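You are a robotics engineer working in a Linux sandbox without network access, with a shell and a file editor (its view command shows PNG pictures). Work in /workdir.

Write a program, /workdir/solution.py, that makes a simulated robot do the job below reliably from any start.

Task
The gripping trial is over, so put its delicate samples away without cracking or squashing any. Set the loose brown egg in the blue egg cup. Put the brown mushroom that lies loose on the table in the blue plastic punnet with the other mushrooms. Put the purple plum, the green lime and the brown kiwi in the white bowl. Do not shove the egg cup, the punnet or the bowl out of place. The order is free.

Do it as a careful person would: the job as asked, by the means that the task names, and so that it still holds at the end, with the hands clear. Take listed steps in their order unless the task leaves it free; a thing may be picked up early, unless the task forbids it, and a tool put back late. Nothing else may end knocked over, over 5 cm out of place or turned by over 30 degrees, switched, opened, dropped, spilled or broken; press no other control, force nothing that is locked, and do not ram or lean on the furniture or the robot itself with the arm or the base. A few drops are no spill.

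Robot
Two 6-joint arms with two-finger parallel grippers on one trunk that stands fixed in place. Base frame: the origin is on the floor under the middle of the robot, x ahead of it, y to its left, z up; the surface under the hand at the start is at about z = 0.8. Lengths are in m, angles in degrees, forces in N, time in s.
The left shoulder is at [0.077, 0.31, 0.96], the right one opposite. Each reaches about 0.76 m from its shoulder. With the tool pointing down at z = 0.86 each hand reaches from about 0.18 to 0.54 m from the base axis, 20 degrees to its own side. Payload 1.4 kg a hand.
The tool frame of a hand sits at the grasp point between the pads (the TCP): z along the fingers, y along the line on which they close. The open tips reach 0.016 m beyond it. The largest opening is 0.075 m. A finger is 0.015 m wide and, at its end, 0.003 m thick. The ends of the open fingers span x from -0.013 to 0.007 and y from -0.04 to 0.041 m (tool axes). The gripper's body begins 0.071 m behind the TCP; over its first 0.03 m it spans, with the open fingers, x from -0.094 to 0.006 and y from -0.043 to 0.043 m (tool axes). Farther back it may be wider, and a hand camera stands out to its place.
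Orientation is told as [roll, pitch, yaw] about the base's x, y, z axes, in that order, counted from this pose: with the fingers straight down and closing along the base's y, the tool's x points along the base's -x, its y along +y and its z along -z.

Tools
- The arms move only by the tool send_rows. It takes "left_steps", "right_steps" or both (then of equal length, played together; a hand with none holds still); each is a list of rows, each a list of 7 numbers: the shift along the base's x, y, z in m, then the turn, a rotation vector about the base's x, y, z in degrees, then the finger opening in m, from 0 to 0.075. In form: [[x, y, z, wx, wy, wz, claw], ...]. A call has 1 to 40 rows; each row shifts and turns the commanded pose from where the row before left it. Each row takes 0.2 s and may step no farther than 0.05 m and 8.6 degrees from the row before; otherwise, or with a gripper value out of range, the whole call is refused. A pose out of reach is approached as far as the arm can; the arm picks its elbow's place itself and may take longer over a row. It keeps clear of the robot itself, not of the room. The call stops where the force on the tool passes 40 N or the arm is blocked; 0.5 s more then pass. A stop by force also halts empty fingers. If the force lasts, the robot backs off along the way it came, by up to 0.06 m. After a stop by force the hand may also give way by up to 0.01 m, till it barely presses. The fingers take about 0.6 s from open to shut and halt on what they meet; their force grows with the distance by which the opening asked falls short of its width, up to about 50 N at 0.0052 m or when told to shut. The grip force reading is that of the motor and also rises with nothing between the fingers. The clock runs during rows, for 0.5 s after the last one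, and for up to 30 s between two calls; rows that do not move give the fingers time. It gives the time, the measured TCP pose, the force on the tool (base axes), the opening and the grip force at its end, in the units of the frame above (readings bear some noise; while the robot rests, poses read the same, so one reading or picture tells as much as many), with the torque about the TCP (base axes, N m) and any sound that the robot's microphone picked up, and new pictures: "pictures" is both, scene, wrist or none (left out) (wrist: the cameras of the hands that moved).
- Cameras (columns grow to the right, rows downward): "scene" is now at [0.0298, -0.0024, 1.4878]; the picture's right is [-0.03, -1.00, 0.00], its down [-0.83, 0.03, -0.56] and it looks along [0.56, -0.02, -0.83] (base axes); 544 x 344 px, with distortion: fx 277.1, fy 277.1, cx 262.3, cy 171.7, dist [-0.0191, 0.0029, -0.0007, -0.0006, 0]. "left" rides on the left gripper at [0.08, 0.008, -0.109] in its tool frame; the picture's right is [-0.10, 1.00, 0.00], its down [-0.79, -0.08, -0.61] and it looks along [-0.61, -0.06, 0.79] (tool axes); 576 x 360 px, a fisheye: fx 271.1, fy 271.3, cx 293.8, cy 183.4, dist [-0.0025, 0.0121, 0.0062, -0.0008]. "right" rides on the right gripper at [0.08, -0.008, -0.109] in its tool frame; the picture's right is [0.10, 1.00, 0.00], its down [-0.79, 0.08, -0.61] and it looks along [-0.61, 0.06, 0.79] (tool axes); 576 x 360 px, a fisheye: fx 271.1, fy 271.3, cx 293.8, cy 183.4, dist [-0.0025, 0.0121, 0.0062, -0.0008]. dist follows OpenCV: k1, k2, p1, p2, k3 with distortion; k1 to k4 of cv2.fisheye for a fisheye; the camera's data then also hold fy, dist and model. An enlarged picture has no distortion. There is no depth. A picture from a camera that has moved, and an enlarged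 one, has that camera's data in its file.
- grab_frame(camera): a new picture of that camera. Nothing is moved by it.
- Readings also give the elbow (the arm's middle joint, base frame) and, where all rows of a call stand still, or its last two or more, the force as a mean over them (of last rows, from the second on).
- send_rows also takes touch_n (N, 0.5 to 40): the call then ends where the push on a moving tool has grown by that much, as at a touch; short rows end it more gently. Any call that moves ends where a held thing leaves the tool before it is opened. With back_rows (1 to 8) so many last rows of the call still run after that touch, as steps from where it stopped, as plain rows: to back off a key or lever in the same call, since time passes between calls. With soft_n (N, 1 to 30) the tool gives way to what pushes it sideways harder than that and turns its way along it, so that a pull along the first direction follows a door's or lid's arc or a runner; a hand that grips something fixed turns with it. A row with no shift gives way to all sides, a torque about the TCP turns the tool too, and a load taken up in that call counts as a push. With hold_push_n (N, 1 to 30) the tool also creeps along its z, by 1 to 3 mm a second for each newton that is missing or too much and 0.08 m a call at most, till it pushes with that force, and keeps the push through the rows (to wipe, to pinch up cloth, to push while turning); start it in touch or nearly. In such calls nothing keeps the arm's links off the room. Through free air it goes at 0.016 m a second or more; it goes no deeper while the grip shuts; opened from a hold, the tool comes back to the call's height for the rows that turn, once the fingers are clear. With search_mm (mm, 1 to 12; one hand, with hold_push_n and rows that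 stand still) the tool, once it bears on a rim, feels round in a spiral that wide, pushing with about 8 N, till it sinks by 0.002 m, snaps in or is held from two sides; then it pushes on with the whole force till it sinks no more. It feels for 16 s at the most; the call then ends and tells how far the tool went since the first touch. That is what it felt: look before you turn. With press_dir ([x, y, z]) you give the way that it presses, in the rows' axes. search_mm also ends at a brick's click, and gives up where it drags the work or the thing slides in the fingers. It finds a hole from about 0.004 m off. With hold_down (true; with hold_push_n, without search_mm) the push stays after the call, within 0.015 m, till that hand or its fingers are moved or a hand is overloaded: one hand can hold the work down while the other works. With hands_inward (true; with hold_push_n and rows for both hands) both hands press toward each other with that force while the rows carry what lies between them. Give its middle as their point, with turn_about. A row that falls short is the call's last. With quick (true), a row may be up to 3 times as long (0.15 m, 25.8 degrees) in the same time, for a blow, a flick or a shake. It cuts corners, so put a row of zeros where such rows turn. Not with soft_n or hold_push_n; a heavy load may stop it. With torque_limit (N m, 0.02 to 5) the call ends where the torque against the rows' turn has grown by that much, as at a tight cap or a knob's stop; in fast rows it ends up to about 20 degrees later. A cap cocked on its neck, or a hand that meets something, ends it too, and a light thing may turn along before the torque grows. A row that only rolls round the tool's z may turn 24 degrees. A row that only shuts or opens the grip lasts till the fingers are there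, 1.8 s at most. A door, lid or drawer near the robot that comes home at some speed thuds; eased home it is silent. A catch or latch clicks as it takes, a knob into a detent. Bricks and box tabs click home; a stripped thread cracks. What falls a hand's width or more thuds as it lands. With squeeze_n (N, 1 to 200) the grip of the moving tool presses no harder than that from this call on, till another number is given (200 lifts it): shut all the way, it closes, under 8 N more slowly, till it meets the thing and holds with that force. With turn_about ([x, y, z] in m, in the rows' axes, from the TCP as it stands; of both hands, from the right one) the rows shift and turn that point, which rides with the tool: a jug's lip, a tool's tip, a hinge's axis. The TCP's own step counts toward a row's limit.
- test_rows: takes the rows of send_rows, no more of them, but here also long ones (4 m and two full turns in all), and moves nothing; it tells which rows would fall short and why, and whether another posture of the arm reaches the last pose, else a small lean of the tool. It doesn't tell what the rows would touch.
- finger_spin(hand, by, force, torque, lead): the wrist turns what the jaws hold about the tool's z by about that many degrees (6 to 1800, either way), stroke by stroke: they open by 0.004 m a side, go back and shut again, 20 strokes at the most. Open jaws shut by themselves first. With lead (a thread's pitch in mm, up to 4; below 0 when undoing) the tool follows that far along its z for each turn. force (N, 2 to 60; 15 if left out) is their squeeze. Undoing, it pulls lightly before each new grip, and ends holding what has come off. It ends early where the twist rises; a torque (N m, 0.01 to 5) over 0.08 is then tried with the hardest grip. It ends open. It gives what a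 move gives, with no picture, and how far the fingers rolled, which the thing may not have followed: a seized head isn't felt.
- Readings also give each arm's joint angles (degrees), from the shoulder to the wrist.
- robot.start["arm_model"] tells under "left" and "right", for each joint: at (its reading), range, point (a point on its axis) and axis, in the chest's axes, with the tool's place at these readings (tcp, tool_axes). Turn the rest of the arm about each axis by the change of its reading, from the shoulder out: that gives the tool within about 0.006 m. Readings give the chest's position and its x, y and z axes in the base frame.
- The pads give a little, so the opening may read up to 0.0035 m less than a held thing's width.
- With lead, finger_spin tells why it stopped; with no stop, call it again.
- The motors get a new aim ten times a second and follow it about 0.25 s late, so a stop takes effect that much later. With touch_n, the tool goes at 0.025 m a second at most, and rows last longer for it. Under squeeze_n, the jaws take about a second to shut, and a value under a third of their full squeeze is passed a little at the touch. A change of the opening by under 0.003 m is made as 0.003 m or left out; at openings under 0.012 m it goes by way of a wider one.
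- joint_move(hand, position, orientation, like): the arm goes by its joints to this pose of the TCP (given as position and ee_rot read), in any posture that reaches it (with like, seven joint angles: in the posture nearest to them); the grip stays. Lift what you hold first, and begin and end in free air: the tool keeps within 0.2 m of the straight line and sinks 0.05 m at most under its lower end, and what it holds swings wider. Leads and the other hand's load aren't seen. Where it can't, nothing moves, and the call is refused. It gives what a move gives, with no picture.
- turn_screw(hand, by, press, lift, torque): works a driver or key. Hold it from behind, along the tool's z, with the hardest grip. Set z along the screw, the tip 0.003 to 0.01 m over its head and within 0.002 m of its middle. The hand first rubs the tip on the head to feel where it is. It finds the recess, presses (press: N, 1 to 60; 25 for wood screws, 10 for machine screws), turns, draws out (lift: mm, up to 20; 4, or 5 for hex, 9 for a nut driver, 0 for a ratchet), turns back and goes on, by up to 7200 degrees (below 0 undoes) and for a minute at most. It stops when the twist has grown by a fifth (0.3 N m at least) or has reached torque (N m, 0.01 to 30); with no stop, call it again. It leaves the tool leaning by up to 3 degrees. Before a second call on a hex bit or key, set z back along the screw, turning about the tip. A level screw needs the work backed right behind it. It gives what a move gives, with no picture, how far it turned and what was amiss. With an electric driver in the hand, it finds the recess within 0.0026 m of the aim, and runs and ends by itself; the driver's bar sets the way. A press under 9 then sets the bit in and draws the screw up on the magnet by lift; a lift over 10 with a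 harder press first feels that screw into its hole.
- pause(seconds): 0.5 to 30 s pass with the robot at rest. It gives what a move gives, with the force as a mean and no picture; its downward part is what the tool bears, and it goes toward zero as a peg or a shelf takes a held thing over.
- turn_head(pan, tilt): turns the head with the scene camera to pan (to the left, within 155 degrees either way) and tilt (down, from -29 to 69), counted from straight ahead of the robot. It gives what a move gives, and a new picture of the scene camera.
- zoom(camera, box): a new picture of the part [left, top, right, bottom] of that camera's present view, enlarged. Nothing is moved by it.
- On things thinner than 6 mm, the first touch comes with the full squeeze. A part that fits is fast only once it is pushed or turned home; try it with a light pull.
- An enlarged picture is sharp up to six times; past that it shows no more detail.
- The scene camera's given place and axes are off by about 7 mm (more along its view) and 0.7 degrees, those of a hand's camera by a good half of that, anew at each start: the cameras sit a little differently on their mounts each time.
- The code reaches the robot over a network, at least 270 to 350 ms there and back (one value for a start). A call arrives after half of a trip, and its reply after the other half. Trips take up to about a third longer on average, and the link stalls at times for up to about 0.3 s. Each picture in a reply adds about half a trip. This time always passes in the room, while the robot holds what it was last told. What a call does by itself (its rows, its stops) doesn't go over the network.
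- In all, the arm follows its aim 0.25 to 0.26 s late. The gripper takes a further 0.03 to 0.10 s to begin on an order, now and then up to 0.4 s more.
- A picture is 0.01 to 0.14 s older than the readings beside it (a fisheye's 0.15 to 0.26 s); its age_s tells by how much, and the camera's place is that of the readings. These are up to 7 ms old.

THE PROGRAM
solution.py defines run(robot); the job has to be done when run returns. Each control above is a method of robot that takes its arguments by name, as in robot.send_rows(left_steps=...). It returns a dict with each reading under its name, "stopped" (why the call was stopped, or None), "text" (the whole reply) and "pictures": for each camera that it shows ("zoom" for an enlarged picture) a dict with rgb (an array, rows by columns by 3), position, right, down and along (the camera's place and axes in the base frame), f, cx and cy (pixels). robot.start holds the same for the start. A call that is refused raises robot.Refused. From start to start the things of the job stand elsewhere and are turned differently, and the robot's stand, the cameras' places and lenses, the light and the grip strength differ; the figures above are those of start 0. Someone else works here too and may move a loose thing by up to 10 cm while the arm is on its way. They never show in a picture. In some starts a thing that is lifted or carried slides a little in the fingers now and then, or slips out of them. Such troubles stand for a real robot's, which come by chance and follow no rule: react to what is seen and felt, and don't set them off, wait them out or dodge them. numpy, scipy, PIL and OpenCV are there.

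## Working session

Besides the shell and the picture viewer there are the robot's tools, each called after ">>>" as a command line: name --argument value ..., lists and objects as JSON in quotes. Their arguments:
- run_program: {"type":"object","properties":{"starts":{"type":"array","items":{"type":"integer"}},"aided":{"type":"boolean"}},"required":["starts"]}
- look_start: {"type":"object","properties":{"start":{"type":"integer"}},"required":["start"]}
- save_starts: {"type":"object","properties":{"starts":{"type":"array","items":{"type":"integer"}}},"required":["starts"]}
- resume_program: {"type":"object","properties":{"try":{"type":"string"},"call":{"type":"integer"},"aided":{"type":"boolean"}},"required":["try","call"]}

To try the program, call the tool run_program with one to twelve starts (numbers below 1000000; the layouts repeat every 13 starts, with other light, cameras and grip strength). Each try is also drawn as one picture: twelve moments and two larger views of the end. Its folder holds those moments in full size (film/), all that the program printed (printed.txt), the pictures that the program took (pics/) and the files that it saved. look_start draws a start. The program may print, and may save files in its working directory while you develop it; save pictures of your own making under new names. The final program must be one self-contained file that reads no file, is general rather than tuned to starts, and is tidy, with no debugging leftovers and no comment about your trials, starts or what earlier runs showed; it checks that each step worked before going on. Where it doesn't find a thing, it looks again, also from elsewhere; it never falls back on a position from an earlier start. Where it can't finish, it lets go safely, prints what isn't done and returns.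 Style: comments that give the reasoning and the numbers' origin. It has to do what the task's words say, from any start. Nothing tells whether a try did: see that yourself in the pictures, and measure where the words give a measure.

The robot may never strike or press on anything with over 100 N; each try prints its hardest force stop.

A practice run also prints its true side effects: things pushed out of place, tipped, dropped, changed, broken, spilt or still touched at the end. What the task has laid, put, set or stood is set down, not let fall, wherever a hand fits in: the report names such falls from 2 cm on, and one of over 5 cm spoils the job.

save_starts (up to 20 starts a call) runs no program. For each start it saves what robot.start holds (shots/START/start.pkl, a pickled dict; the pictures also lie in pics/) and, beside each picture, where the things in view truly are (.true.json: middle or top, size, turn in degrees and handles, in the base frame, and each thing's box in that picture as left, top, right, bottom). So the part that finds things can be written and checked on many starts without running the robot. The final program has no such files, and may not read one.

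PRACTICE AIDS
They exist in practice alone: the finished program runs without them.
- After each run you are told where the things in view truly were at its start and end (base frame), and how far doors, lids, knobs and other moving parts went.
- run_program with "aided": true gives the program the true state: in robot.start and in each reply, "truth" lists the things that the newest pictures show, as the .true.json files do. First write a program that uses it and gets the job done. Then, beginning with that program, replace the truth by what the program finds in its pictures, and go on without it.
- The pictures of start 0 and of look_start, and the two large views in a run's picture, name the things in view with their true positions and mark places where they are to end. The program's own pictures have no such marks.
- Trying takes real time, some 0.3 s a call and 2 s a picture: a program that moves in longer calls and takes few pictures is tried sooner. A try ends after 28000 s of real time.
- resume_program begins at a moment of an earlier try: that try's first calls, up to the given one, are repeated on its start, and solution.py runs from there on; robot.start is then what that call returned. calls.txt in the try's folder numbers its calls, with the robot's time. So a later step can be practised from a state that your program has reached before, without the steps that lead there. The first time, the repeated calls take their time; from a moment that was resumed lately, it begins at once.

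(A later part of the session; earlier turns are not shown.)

View /workdir/dev/m1.png

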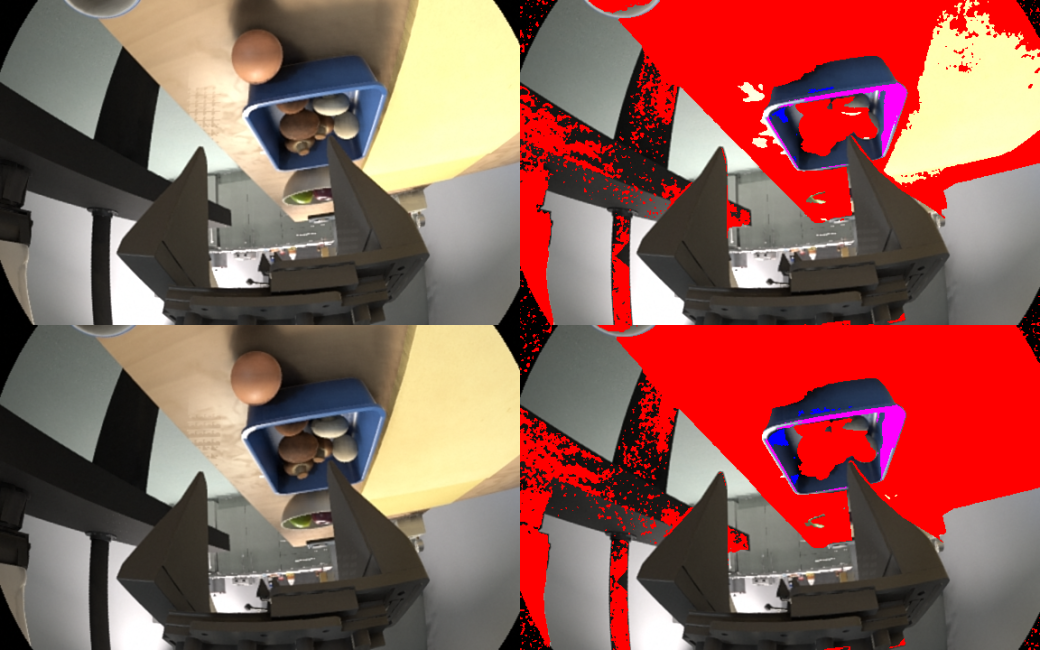

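```bash
cd /workdir; wc -l src/*.py; cat src/a_base.py src/b_see.py
```

```text
  185 src/a_base.py
  475 src/b_see.py
  223 src/c_arm.py
  193 src/d_plan.py
  480 src/e_job.py
 1556 total
"""Put the egg in its cup, the loose mushroom in the punnet and the three fruits in the bowl.

The scene camera finds everything by colour, and known shapes are fitted to the outlines.  Grasps and
set-down poses are chosen on a height map of the table.  The hand camera measures each thing and each
vessel again from close by, because the scene camera is only good to about a centimetre and things may
be moved.  The arms cannot feel forces as small as those that shove a bowl, so all is done by sight.
"""
from dataclasses import dataclass, field, replace

import cv2
import numpy as np
from scipy import ndimage
from scipy.optimize import linear_sum_assignment
from scipy.spatial.transform import Rotation

TABLE = 0.8                       # height of the table top, from the task
UP = np.array([0.0, 0.0, 1.0])
DOWN = np.diag([-1.0, 1.0, -1.0])  # the tool's axes (columns) at roll = pitch = yaw = 0
OPEN = 0.075                      # the largest opening

EGG, MUSHROOM, PLUM, LIME, KIWI = "egg", "mushroom", "plum", "lime", "kiwi"
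CUP, PUNNET, BOWL = "egg cup", "punnet", "bowl"
FILLING = "mushroom in the punnet"
VESSELS = (PUNNET, BOWL, CUP)
HOME = {KIWI: BOWL, LIME: BOWL, PLUM: BOWL, MUSHROOM: PUNNET, EGG: CUP}


def unit(v):
    v = np.asarray(v, float)
    return v / np.linalg.norm(v, axis=-1, keepdims=True)


def turn(vector):
    """Rotation matrix of a rotation vector in radians."""
    return cv2.Rodrigues(np.asarray(vector, float))[0]


def turn_between(a, b):
    """Rotation vector in degrees that takes the axes a to the axes b."""
    return Rotation.from_matrix(b @ np.swapaxes(a, -1, -2)).as_rotvec(degrees=True)


def length(v):
    return np.linalg.norm(v, axis=-1)


def orientations(headings, pitches, rolls=(0,)):
    """Tool axes for all combinations (degrees).  The camera trails the heading; a pitch over 0 swings
    the fingers forward and the camera down; a roll tilts the line on which the fingers close."""
    grid = np.stack(np.meshgrid(headings, rolls, np.negative(pitches)), -1).reshape(-1, 3)
    return Rotation.from_euler("ZXY", grid, degrees=True).as_matrix() @ DOWN


# ---------------------------------------------------------------------------------------------------
# Shapes: clouds of surface points.  All sizes (m) are measured on the things themselves.
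# ---------------------------------------------------------------------------------------------------

def ovoid(radii, step, power=2.0, taper=0.0):
    """A rounded body about its middle; power > 2 makes it barrel-like, taper thins its +x end."""
    count = int(4 * np.pi * np.mean(radii) ** 2 / step ** 2)
    x = np.linspace(-1, 1, count)
    around = np.arange(count) * np.pi * (3 - np.sqrt(5))
    ring = np.sqrt(1 - x ** 2)
    p = np.stack([x, ring * np.cos(around), ring * np.sin(around)], 1)
    p /= ((np.abs(x) ** power + ring ** power) ** (1 / power))[:, None]
    p[:, 1:] *= 1 - taper * p[:, :1]
    return p * radii


def resample(line, step):
    """Points about `step` apart along a polyline, its corners included."""
    line = np.asarray(line, float)
    parts = [np.linspace(a, b, max(1, int(np.ceil(np.linalg.norm(b - a) / step))), endpoint=False)
             for a, b in zip(line, line[1:])]
    return np.vstack(parts + [line[-1:]])


def lathe(profile, step, core=(0.0, 0.0)):
    """A profile of (radius, height) swept round a point, or round a rectangle of half sides `core`."""
    rings = []
    for radius, height in resample(profile, step):
        around = np.linspace(0, 2 * np.pi, 4 * int(2 + 1.6 * radius / step) + 1) + 1e-6
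        way = np.stack([np.cos(around), np.sin(around)], 1)
        ring = resample(radius * way + np.sign(way) * core, step)
        rings.append(np.column_stack([ring, np.full(len(ring), height)]))
    return np.vstack(rings)


def mushroom_shape(step):
    stem = lathe([(0.0, -0.0238), (0.009, -0.0238), (0.009, -0.012)], step)
    return np.vstack([ovoid(RADII[MUSHROOM], step), stem])


# Half sizes along a thing's own x (its long axis), y and z.  A mushroom's origin is its cap's middle.
RADII = {EGG: (0.0286, 0.0211, 0.0211), MUSHROOM: (0.0230, 0.0230, 0.0138), PLUM: (0.0277, 0.0254, 0.0250),
         LIME: (0.0283, 0.0238, 0.0230), KIWI: (0.0325, 0.0260, 0.0225), FILLING: (0.019, 0.019, 0.017)}
PUNNET_CORE = (0.050, 0.075)
# Vessels as (radius, height) from the middle of the foot, up the outside to the rim and down the inside.
PROFILE = {
    CUP: [(0.0205, 0.0), (0.021, 0.003), (0.0105, 0.016), (0.0105, 0.025), (0.018, 0.029), (0.0228, 0.036),
          (0.025, 0.061), (0.0238, 0.062), (0.0225, 0.061), (0.0183, 0.048), (0.013, 0.038), (0.0, 0.031)],
    BOWL: [(0.033, 0.0), (0.033, 0.006), (0.047, 0.014), (0.060, 0.029), (0.070, 0.049), (0.0748, 0.066),
           (0.073, 0.068), (0.071, 0.066), (0.066, 0.049), (0.056, 0.031), (0.044, 0.018), (0.030, 0.011),
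           (0.0, 0.011)],
    PUNNET: [(0.005, 0.0), (0.011, 0.046), (0.015, 0.046), (0.015, 0.050), (0.009, 0.050), (0.003, 0.003)],
}
RIM = {name: max(height for _, height in profile) for name, profile in PROFILE.items()}
EGG_SEATS = (0.060, 0.068)   # height of the egg's middle in the cup, with its thin end down and up
SHAPES = {
    EGG: lambda step: ovoid(RADII[EGG], step, taper=0.17),
    MUSHROOM: mushroom_shape,
    PLUM: lambda step: ovoid(RADII[PLUM], step, power=2.4),
    LIME: lambda step: ovoid(RADII[LIME], step, power=2.6),
    KIWI: lambda step: ovoid(RADII[KIWI], step, power=2.9),
    FILLING: lambda step: ovoid(RADII[FILLING], step),
    CUP: lambda step: lathe(PROFILE[CUP], step),
    BOWL: lambda step: lathe(PROFILE[BOWL], step),
    PUNNET: lambda step: lathe(PROFILE[PUNNET], step, PUNNET_CORE),
}
DENSE = {name: shape(0.0015) for name, shape in SHAPES.items()}   # for the height map
SPARSE = {name: shape(0.007) for name, shape in SHAPES.items()}   # for clearances
# What is sure to show in a thing's own colour.  The mushroom's stem is white.  The walls under the rims
# mirror the wood, so that their colour may end anywhere between rim and foot.
COLOURED = {**{name: shape(0.0025) for name, shape in SHAPES.items()}, MUSHROOM: ovoid(RADII[MUSHROOM], 0.002),
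            BOWL: lathe(PROFILE[BOWL][5:8], 0.004), PUNNET: lathe(PROFILE[PUNNET][2:4], 0.007, PUNNET_CORE)}
WALLED = {name: np.vstack([COLOURED[name], SPARSE[name]]) for name in (BOWL, PUNNET)}
SILHOUETTE = {**COLOURED, **WALLED}
# Where a vessel's contents show: its mouth, and a dome over it.
MOUTH = {BOWL: lathe([(0.072, RIM[BOWL]), (0.050, RIM[BOWL] + 0.016)], 0.01),
         CUP: lathe([(0.025, RIM[CUP]), (0.020, RIM[CUP] + 0.030)], 0.01),
         PUNNET: lathe([(0.006, RIM[PUNNET])], 0.01, PUNNET_CORE)}
ROUGHNESS = {MUSHROOM: 0.001, PLUM: 0.0005, LIME: 0.0005, KIWI: 0.0005}   # against the shapes; others 0.2 mm


@dataclass
class Thing:
    name: str
    position: np.ndarray
    axes: np.ndarray = field(default_factory=lambda: np.eye(3))
    outlines: tuple = ()   # its sightings at this place, newest first

    def points(self, clouds):
        return self.position + clouds[self.name] @ self.axes.T

    def out_of(self, position, axes):
        """The thing in the base frame, if it is now given in a frame with this pose."""
        return Thing(self.name, position + axes @ self.position, axes @ self.axes)

    def into(self, position, axes):
        """The thing in a frame with this pose."""
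        return Thing(self.name, (self.position - position) @ axes, axes.T @ self.axes)


# A finger is a wedge.  Rows: z in the tool frame, x of its back edge, its thickness outwards.
FINGER = np.array([(0.0133, -0.0060, 0.0026), (0.0, -0.0173, 0.0045), (-0.020, -0.0300, 0.0094),
                   (-0.035, -0.0395, 0.0163), (-0.050, -0.075, 0.028), (-0.064, -0.098, 0.035)])
FINGER_FRONT = 0.007   # x of the straight edge, on the camera's side
FINGER_TIP = 0.016     # z of its rounded end
CAMERA = np.array([0.087, 0.0, -0.118])   # the middle of the hand camera's housing
LENS, LOOK = np.array([0.08, 0.0, -0.109]), unit([-0.61, 0.0, 0.79])   # its place and axis, from the task


def finger_edges(opening, side, step, rows=FINGER):
    """A finger's four long edges: front inner, front outer, back inner, back outer."""
    z, back, thick = resample(rows, step).T
    front, inner = np.full_like(z, FINGER_FRONT), np.full_like(z, opening / 2)
    return [np.stack([x, side * y, z], 1) for x in (front, back) for y in (inner, inner + thick)]


def hand_shape(opening):
    """Surface points of the hand in the tool frame: fingers, camera on its stalk, body and wrist."""
    parts = []
    for side in (1, -1):
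        edges = finger_edges(opening, side, 0.010, np.vstack([(FINGER_TIP, *FINGER[0, 1:]), FINGER[1:]]))
        parts += edges + [(edges[1] + edges[3]) / 2]
    for middle, radii, step in ((CAMERA, (0.019, 0.026, 0.019), 0.014),
                                ((-0.044, 0, -0.080), (0.058, 0.050, 0.016), 0.028),
                                ((-0.044, 0, -0.180), (0.060, 0.060, 0.060), 0.040)):
        parts.append(middle + ovoid(radii, step))
    parts.append(resample([(-0.01, 0, -0.118), (0.07, 0, -0.118)], 0.012))
    return np.vstack(parts)


class Setback(Exception):
    """A step did not work out; the job goes on from a fresh look at the table."""


# ---------------------------------------------------------------------------------------------------
# Seeing
# ---------------------------------------------------------------------------------------------------

# Colours are told as logarithms (brightness, red/green, green/blue) less those of the table's wood.
# That takes out the light and the camera's cast, and leaves a shadow with nearly the wood's own hue.
WOOD = np.array([4.5, 0.20, 0.28])   # a first guess, which each picture improves
TINT = {EGG: (-0.28, 0.16, 0.04), MUSHROOM: (-0.90, 0.18, 0.10), KIWI: (-0.90, 0.13, 0.35),
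        LIME: (-0.70, -0.27, 0.78), PLUM: (-1.00, 0.37, -0.30), FILLING: (-0.70, 0.18, 0.10)}
TINT_SPREAD = {EGG: (0.22, 0.05, 0.05), MUSHROOM: (0.22, 0.05, 0.06), KIWI: (0.35, 0.05, 0.09),
               LIME: (0.45, 0.12, 0.30), PLUM: (0.40, 0.13, 0.13), FILLING: (0.5, 0.1, 0.15)}
BOWL_VIEW = TABLE + 0.135   # to a camera below this height the bowl merges with the white wall behind it


@dataclass
class Outline:
    """Rays from a camera that graze a thing, and how far the edge may be off (radians)."""
    origin: np.ndarray
    rays: np.ndarray
    blur: float
    traced: bool = False   # along the picture's edges, not along the end of a colour


@dataclass
class Lump:
    """A round part of a mask: the pixel at its middle and the radius of its largest circle in pixels."""
    mask: np.ndarray
    middle: np.ndarray
    radius: float


def disc(radius):
    size = 2 * max(1, round(radius)) + 1
    return cv2.getStructuringElement(cv2.MORPH_ELLIPSE, (size, size))


def gap_to(mask):
    """Each pixel's distance from the mask."""
    return cv2.distanceTransform((~mask).astype(np.uint8), cv2.DIST_L2, 5)


def filled(mask, radius):
    """The mask without cracks and holes (highlights, the white inside of the cup)."""
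    return ndimage.binary_fill_holes(cv2.morphologyEx(mask.astype(np.uint8), cv2.MORPH_CLOSE, disc(radius)))


def cleaned(mask, radius):
    """The same, and without specks."""
    return filled(cv2.morphologyEx(mask.astype(np.uint8), cv2.MORPH_OPEN, disc(1)), radius)


def main_parts(mask, share):
    """The connected parts of a mask that have at least this share of the largest one's area."""
    labels, _ = ndimage.label(mask)
    sizes = np.bincount(labels[mask], minlength=1)
    return mask & (sizes >= share * sizes.max())[labels]


class Picture:
    """A picture with its camera's geometry and its colours relative to the wood.

    A hand camera's place is taken from where the arm is believed to be, not from its raw readings.
    """

    def __init__(self, data, wood=WOOD, arm=None):
        self.arm = arm
        self.size = data["rgb"].shape[:2]
        self.f, self.centre = data["f"], np.array([data["cx"], data["cy"]])
        self.fisheye = data.get("model") == "fisheye"
        dist = list(data.get("dist", [0, 0]))
        # Radial distortion as a polynomial; the tangential part stays under half a pixel.
        self.bend = (dist[:4] if self.fisheye else dist[:2])[::-1] + [1.0]
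        self.origin = np.array(data["position"])
        self.axes = np.array([data["right"], data["down"], data["along"]])
        self.held = None
        if arm:
            self.origin = arm.position + arm.twist @ (self.origin - arm.read_position) + arm.axes @ arm.mount
            self.axes = self.axes @ arm.twist.T
            self.held = arm.held and arm.held.out_of(arm.position, arm.axes)
        # Blurring tames the grain; adding 6 keeps the grain of black parts from looking like colour.
        self.blur = 0.6 + self.f / 1500
        self.rgb = cv2.GaussianBlur(data["rgb"].astype(np.float32), (0, 0), self.blur)
        logs = np.log(self.rgb + 6)
        colour = np.dstack([logs.mean(2), logs[..., 0] - logs[..., 1], logs[..., 1] - logs[..., 2]])
        self.wood = self.wood_colour(colour, wood)
        self.light, self.red, self.yellow = np.moveaxis(colour - self.wood, 2, 0)
        self.hand = np.zeros(self.size, bool) if arm is None else self.hand_mask()

    def pixels(self, points):
        c = (np.asarray(points) - self.origin) @ self.axes.T
        off = np.hypot(c[..., 0], c[..., 1]) + 1e-9
        r = np.arctan2(off, c[..., 2]) if self.fisheye else off / np.maximum(c[..., 2], 0.2 * off)
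        r = r * np.polyval(self.bend, np.minimum(r, 1.5) ** 2)
        return self.centre + self.f * c[..., :2] * (r / off)[..., None]

    def rays(self, pixels):
        p = (np.asarray(pixels, float) - self.centre) / self.f
        r = bent = length(p)[..., None] + 1e-9
        for _ in range(5):
            r = bent / np.polyval(self.bend, r ** 2)
        theta = r if self.fisheye else np.arctan(r)
        return np.concatenate([p / bent * np.sin(theta), np.cos(theta)], -1) @ self.axes

    def on_level(self, pixels, height):
        """Where the pixels' rays meet a level plane (far away for rays that do not descend)."""
        rays = self.rays(pixels)
        return self.origin + rays * (height - self.origin[2]) / np.minimum(rays[..., 2:], -0.02)

    def scale(self, point):
        """Pixels per metre at a point."""
        way = np.asarray(point) - self.origin
        return self.f / (length(way) if self.fisheye else max(way @ self.axes[2], 0.03))

    def shows(self, points):
        """Which of the points lie in the frame and are not hidden by the hand."""
        u, v = self.pixels(points).round().astype(int).T
        inside = (u >= 0) & (u < self.size[1]) & (v >= 0) & (v < self.size[0])
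        return inside & ~self.hand[v * inside, u * inside]

    def wood_colour(self, colour, guess):
        """The commonest hue near the guess among the pixels that look at the table in front of the robot."""
< truncated lines 316-404 >
...       if mask.sum() < 20:
            return None
        contours, _ = cv2.findContours(mask.astype(np.uint8), cv2.RETR_EXTERNAL, cv2.CHAIN_APPROX_NONE)
        edge = np.vstack(contours)[:, 0]
        # The edge runs half a pixel outside the middles of the mask's last pixels.
        rays = self.rays(edge + 0.5 * unit(edge - edge.mean(0) + 1e-6))
        convex = graze(rays, rays)[0] > -2.0 / self.f
        kept = convex & self.unhidden(edge, hidden)
        count = round(80 * kept.mean())
        if count < 12:
            return None
        return Outline(self.origin, rays[kept][np.linspace(0, kept.sum() - 1, count).astype(int)], self.blur / self.f)

    def trace(self, thing, reach, hidden):
        """The smooth path of most contrast within `reach` metres of a thing's silhouette (dynamic programming)."""
        corners = cv2.convexHull(self.pixels(thing.points(SILHOUETTE)).astype(np.float32))[:, 0]
        corners = np.vstack([corners, corners[:1]])
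        way = np.concatenate([[0], np.cumsum(length(np.diff(corners, axis=0)))])
        ring = np.column_stack([np.interp(np.arange(80) * way[-1] / 80, way, part) for part in corners.T])
        outward = unit((np.roll(ring, -1, 0) - np.roll(ring, 1, 0))[:, ::-1] * [1, -1])
        reach = max(reach * self.scale(thing.position), 3)
        offsets = np.arange(-reach, reach, self.blur / 2)
        pixels = (ring[:, None] + offsets[:, None] * outward[:, None]).astype(np.float32)
        visible = self.unhidden(pixels, hidden)
        # Scaled so that a sharp edge gives its height in grey levels; grain gives about 5.
        slopes = np.gradient(cv2.remap(self.rgb, pixels, None, cv2.INTER_LINEAR), axis=1)
        contrast = 6 * visible * length(slopes)
        if thing.name in (CUP, PUNNET):   # the blue has to end there, not begin as round the cup's white inside
            contrast *= slopes[..., 0] > slopes[..., 2]
        bends = ((offsets[:, None] - offsets) / (0.35 * way[-1] / 80)) ** 2
        total, choices = np.zeros(len(offsets)), []
        for gain in np.tile(np.log1p(contrast / 8), (3, 1)):   # of three laps, the middle one has no loose ends
            choices.append((total - bends).argmax(1))
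            total = (total - bends).max(1) + gain
        path = [total.argmax()]
        for choice in choices[:0:-1]:
            path.append(choice[path[-1]])
        picks = np.arange(80), np.array(path[::-1][80:160])
        kept = contrast[picks] > 12
        if kept.sum() < max(20, 0.5 * visible[picks].sum()):
            return None
        return Outline(self.origin, self.rays(pixels[picks][kept]), self.blur / self.f, traced=True)


def assign(costs, limit):
    """The cheapest pairing of rows with columns, as {row: column}; no pair may cost more than the limit."""
    costs = np.array(costs, float)
    if not costs.size:
        return {}
    pairs = zip(*linear_sum_assignment(np.minimum(costs, limit)))
    return {row: column for row, column in pairs if costs[row, column] < limit}


def recognise(picture, things, gate):
    """Outlines of those things that show within `gate` metres of where they are expected, by name."""
    things = things + [picture.held] if picture.held else things
    things = [thing for thing in things if picture.shows(thing.points(SPARSE)).mean() > 0.2]
    distance = {thing.name: length(thing.position - picture.origin) for thing in things}
    masks = {}

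    round_ones = [thing for thing in things if thing.name in TINT]
    if round_ones:
        radii = [picture.scale(thing.position) * np.median(RADII[thing.name]) for thing in round_ones]
        lumps = picture.lumps(picture.produce(), max(3, 0.45 * min(radii)))
        # Besides its colour and place, a lump's size tells; a half hidden one may look much smaller.
        costs = [[picture.tint_misfit(lump.mask, thing.name) / 4
                  + 9 * (length(lump.middle - picture.pixels(thing.position)) / picture.scale(thing.position)
                         / gate) ** 2
                  + (np.log(lump.radius / radius) / (0.15 if lump.radius > radius else 0.3)) ** 2
                  for lump in lumps] for thing, radius in zip(round_ones, radii)]
        masks = {round_ones[i].name: lumps[j].mask for i, j in assign(costs, 16).items()}

    # Cup and punnet share one colour: each blue pixel goes to the one that is expected nearer to it.
    vessels = {thing.name: thing for thing in things if thing.name in VESSELS}
    gaps = {name: gap_to(picture.cover(thing.points(SPARSE))) / picture.scale(thing.position)
            for name, thing in vessels.items()}
    blue = cleaned(picture.blue(), picture.f / 300)
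    for name, gap in gaps.items():
        if name != BOWL:
            nearest = np.min([gaps[other] for other in gaps if other != BOWL], 0)
            masks[name] = main_parts(blue & (gap == nearest) & (gap < gate), 0.15)
        elif picture.origin[2] > BOWL_VIEW:
            masks[name] = main_parts(cleaned(picture.white(), picture.f / 300) & (gap < gate), 0.15)

    outlines = {}
    for name, mask in masks.items():
        if name in (CUP, PUNNET):
            hidden = blue & ~mask
        else:
            hidden = np.any([masks[other] for other in masks if distance[other] < distance[name]]
                            + [np.zeros_like(mask)], 0)
        if name in gaps:
            hidden = hidden | (gaps[name] >= gate)
        if name != FILLING and (outline := picture.outline(mask, hidden)):
            outlines[name] = outline
    return outlines


def graze(rays, body):
    """How far each ray passes outside the silhouette of a convex body (points told from the rays' origin).

    Also gives the silhouette's outward normal and the point on the ray there.
    """
    middle = unit(body.mean(0))
    across = unit(np.cross(middle, np.eye(3)[np.abs(middle).argmin()]))
    flat = body @ np.stack([across, np.cross(middle, across)], 1) / np.maximum(body @ middle, 1e-3)[:, None]
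    first = body[cv2.convexHull(flat.astype(np.float32), returnPoints=False)[:, 0]]
    second = np.roll(first, -1, 0)
    normals = unit(np.cross(second, first) + 1e-15)
    side = (rays @ normals.T).argmax(1)
    first, second, normals = first[side], second[side], normals[side]
    before, after = length(np.cross(rays, first)), length(np.cross(rays, second))
    depth = (length(first) * after + length(second) * before + 1e-12) / (before + after + 1e-12)
    return depth * (rays * normals).sum(1), normals, depth[:, None] * rays


def edge_miss(thing, origin, rays, swell, traced):
    """The same for a thing's outline.  A colour that ends on a vessel's wall is no miss, and has no normal."""
    miss, normal, place = graze(rays, thing.points(SILHOUETTE if traced else COLOURED) - origin)
    outside = miss > swell
    if thing.name in WALLED and not traced:
        miss[outside], normal[outside], place[outside] = graze(rays[outside], thing.points(WALLED) - origin)
    telling = ~outside | (miss > swell)
    return (miss - swell) * telling, normal * telling[:, None], place


@dataclass
class Fit:
    things: list
    misses: list          # for each thing, the median miss of its newest outline (m)
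    shift: np.ndarray     # how the camera had to be moved
    twist: np.ndarray     # and turned about the pivot
    cost: float


def fit(things, spreads, pivot=np.zeros(3), camera_spread=np.zeros(6)):
    """Move and turn things, and the camera, until their shapes fill their outlines (robust Gauss-Newton).

    A spread says how far a guess may be off along and about the base's axes (m, radians).  The newest
    outlines are all from the one camera.  Older ones may be offset, so they only tell how a thing is turned.
    """
    # Each row of unknowns is a shift, a turn and a swell: a colour may end a millimetre outside or inside an
    # edge, while a traced edge is as true as the shape.
    rows = [[*camera_spread, 0.0]] + [[*spread, 0.0] for spread in spreads]
    links = []
    for i, thing in enumerate(things, 1):
        for age, outline in enumerate(thing.outlines):
            noise = 0.0003 + 0.7 * outline.blur * length(thing.position - outline.origin)
            links.append((i, len(rows) if age else 0, len(rows), outline, noise))
            swell = ROUGHNESS.get(thing.name, 0.0002) if outline.traced else 0.001
            rows.append([0.015 * bool(age)] * 3 + [0.0] * 3 + [np.hypot(noise - 0.0003, swell)])
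    spread = np.array(rows)
    x = np.zeros_like(spread)   # in units of the spreads

    def posed(i, change):
        thing = things[i - 1]
        return replace(thing, position=thing.position + change[i, :3], axes=turn(change[i, 3:6]) @ thing.axes)

    for coarse in [*np.geomspace(0.012, 0.0005, 14), 0, 0, 0, 0]:
        change = x * spread
        slopes, misses, weights, medians, cost = [], [], [], [], 0.0
        for i, camera, own, outline, noise in links:
            thing, twist, centre = posed(i, change), turn(change[camera, 3:6]), pivot + change[camera, :3]
            origin = centre + twist @ (outline.origin - pivot)
            miss, normal, place = edge_miss(thing, origin, outline.rays @ twist.T, change[own, 6], outline.traced)
            slope = np.zeros((len(miss), *x.shape))
            slope[:, i, :6] = -np.hstack([normal, np.cross(origin + place - thing.position, normal)])
            slope[:, camera, :6] = np.hstack([normal, np.cross(origin + place - centre, normal)])
            slope[:, own, 6] = -length(normal)
            # Cauchy's loss lets stray parts of an edge go; about five neighbouring rays share one error.
            tolerance = max(coarse, noise)
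            stray = 1 + (miss / (1.5 * tolerance)) ** 2
            slopes.append((slope * spread).reshape(len(miss), -1))
            misses.append(miss)
            weights.append(1 / (5 * tolerance ** 2 * stray))
            cost += 1.5 ** 2 / 5 * np.log(stray).sum()
            if camera == 0:
                medians.append(float(np.median(np.abs(miss))))
        # The same loss on the things' places lets one go that has been moved, rather than the camera.
        trust = np.ones_like(x)
        trust[1:len(things) + 1, :2] = 1 / (1 + (x[1:len(things) + 1, :2] ** 2).sum(1, keepdims=True) / 4)
        slope, miss, weight = np.vstack(slopes), np.concatenate(misses), np.concatenate(weights)
        normal_matrix = slope.T @ (weight[:, None] * slope) + np.diag(trust.ravel())
        x -= np.linalg.solve(normal_matrix, slope.T @ (weight * miss) + (trust * x).ravel()).reshape(x.shape)
    change = x * spread
    return Fit([posed(i + 1, change) for i in range(len(things))], medians, change[0, :3], turn(change[0, 3:6]),
               cost + (trust * x ** 2).sum())


def sharpened(picture, thing, outline, others):
    """A thing's outline along the picture's own edges, if they fit its shape; else the one by colour, if any.

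    Colour ends a millimetre or two inside a glossy edge, which would put the cup a centimetre too far away,
    and in an overexposed picture the egg has the wood's colour.
    """
    hidden = np.any([picture.cover(other.points(SPARSE)) for other in others if picture.shows(other.points(SPARSE)).any()
                     and length(other.position - picture.origin) < length(thing.position - picture.origin)]
                    + [picture.hand], 0)
    spread = np.array([0.01, 0.01, 0.01, 0.05, 0.05, 0.05]) if thing.name in VESSELS else [0.01] * 3 + [0.2] * 3
    best, most = outline, 0
    for traced in (outline, picture.trace(thing, 0.012, hidden)):
        posed = thing
        for _ in range(2):
            if traced:
                posed = fit([replace(posed, outlines=(traced,))], [spread]).things[0]
                traced = picture.trace(posed, 0.003, hidden)
        if traced:
            miss = graze(traced.rays, posed.points(SILHOUETTE) - picture.origin)[0]
            agreeing = (np.abs(miss - np.median(miss)) < 0.001).sum()
            if agreeing > max(most, 0.7 * len(miss)):
                best, most = traced, agreeing
    return best


def resting_spread(name, across):
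    """Spread of a thing that rests on the table: it can slide, and swing round unless it is round."""
    swing = {CUP: 0.0, BOWL: 0.0, MUSHROOM: 0.0, PUNNET: 0.08}.get(name, 0.4)
    tip = 0.0 if name in VESSELS else 0.1
    return np.array([across, across, 0.0003 if name in VESSELS else 0.001, tip, tip, swing])


def best_lie(thing, across):
    """Fit a thing from each way that it can lie on the table, and return the best Fit."""
    level = [(heading, 0, 0.0) for heading in range(0, 180, 45)]
    lies = {KIWI: level, LIME: level, PUNNET: [(heading, 0, 0.0) for heading in range(0, 180, 15)],
            # An egg lies with its thin end dipping by about 10 degrees, unless it leans on something.
            EGG: [(heading, dip, doubt) for heading in range(0, 360, 45)
                  for dip, doubt in ((10, 0.0), (45, 6.0), (-40, 6.0))],
            PLUM: [(0, 90, 0.0)] + [(heading, 0, 3.0) for heading in range(0, 180, 45)],
            MUSHROOM: [(0, 0, 0.0)] + [(heading, 65, 6.0) for heading in range(0, 360, 45)]}
    fits = []
    for heading, dip, doubt in lies.get(thing.name, [(0, 0, 0.0)]):
        axes = Rotation.from_euler("ZY", [heading, dip], degrees=True).as_matrix()
        height = TABLE - (SPARSE[thing.name] @ axes[2]).min()
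        spread = resting_spread(thing.name, across)
        if doubt:
            spread[2:] = 0.002, 0.3, 0.3, 0.4
        result = fit([replace(thing, position=np.array([*thing.position[:2], height]), axes=axes)], [spread])
        fits.append(replace(result, cost=result.cost + doubt))
    return min(fits, key=lambda result: result.cost)


def camera_mount(picture, arm):
    """How far a hand camera sits from its given place (tool axes), found from the fingers' outlines.

    The score is the contrast across the expected outline: the fingers are darker than their background.
    """
    def contrast(shifts):
        total = -0.01 * ((shifts / 0.004) ** 2).sum(1)   # the mounts vary by about 4 mm
        for side in (1, -1):
            _, outer, inner, _ = finger_edges(arm.opening, side, 0.003, FINGER[:4])
            rim = np.vstack([outer[::-1], resample([(FINGER_FRONT, *inner[0, 1:]), inner[0]], 0.003)[:-1], inner])
            pixels = picture.pixels(arm.position + (rim - shifts[:, None]) @ arm.axes.T)
            outward = unit(np.gradient(pixels, axis=1)[..., ::-1] * [-side, side])
            outside, inside = (ndimage.map_coordinates(picture.light, (pixels + way * outward).T[::-1], order=1)
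                               for way in (1.5, -1.5))
            total = total + np.tanh((outside - inside) / 0.6).mean(0) / 2
        return total

    best = np.zeros(3)
    for step, reach in ((0.0015, 8), (0.0005, 3), (0.0002, 2)):
        shifts = best + step * (np.indices([2 * reach + 1] * 3).reshape(3, -1).T - reach)
        best = shifts[contrast(shifts).argmax()]
    return best
```

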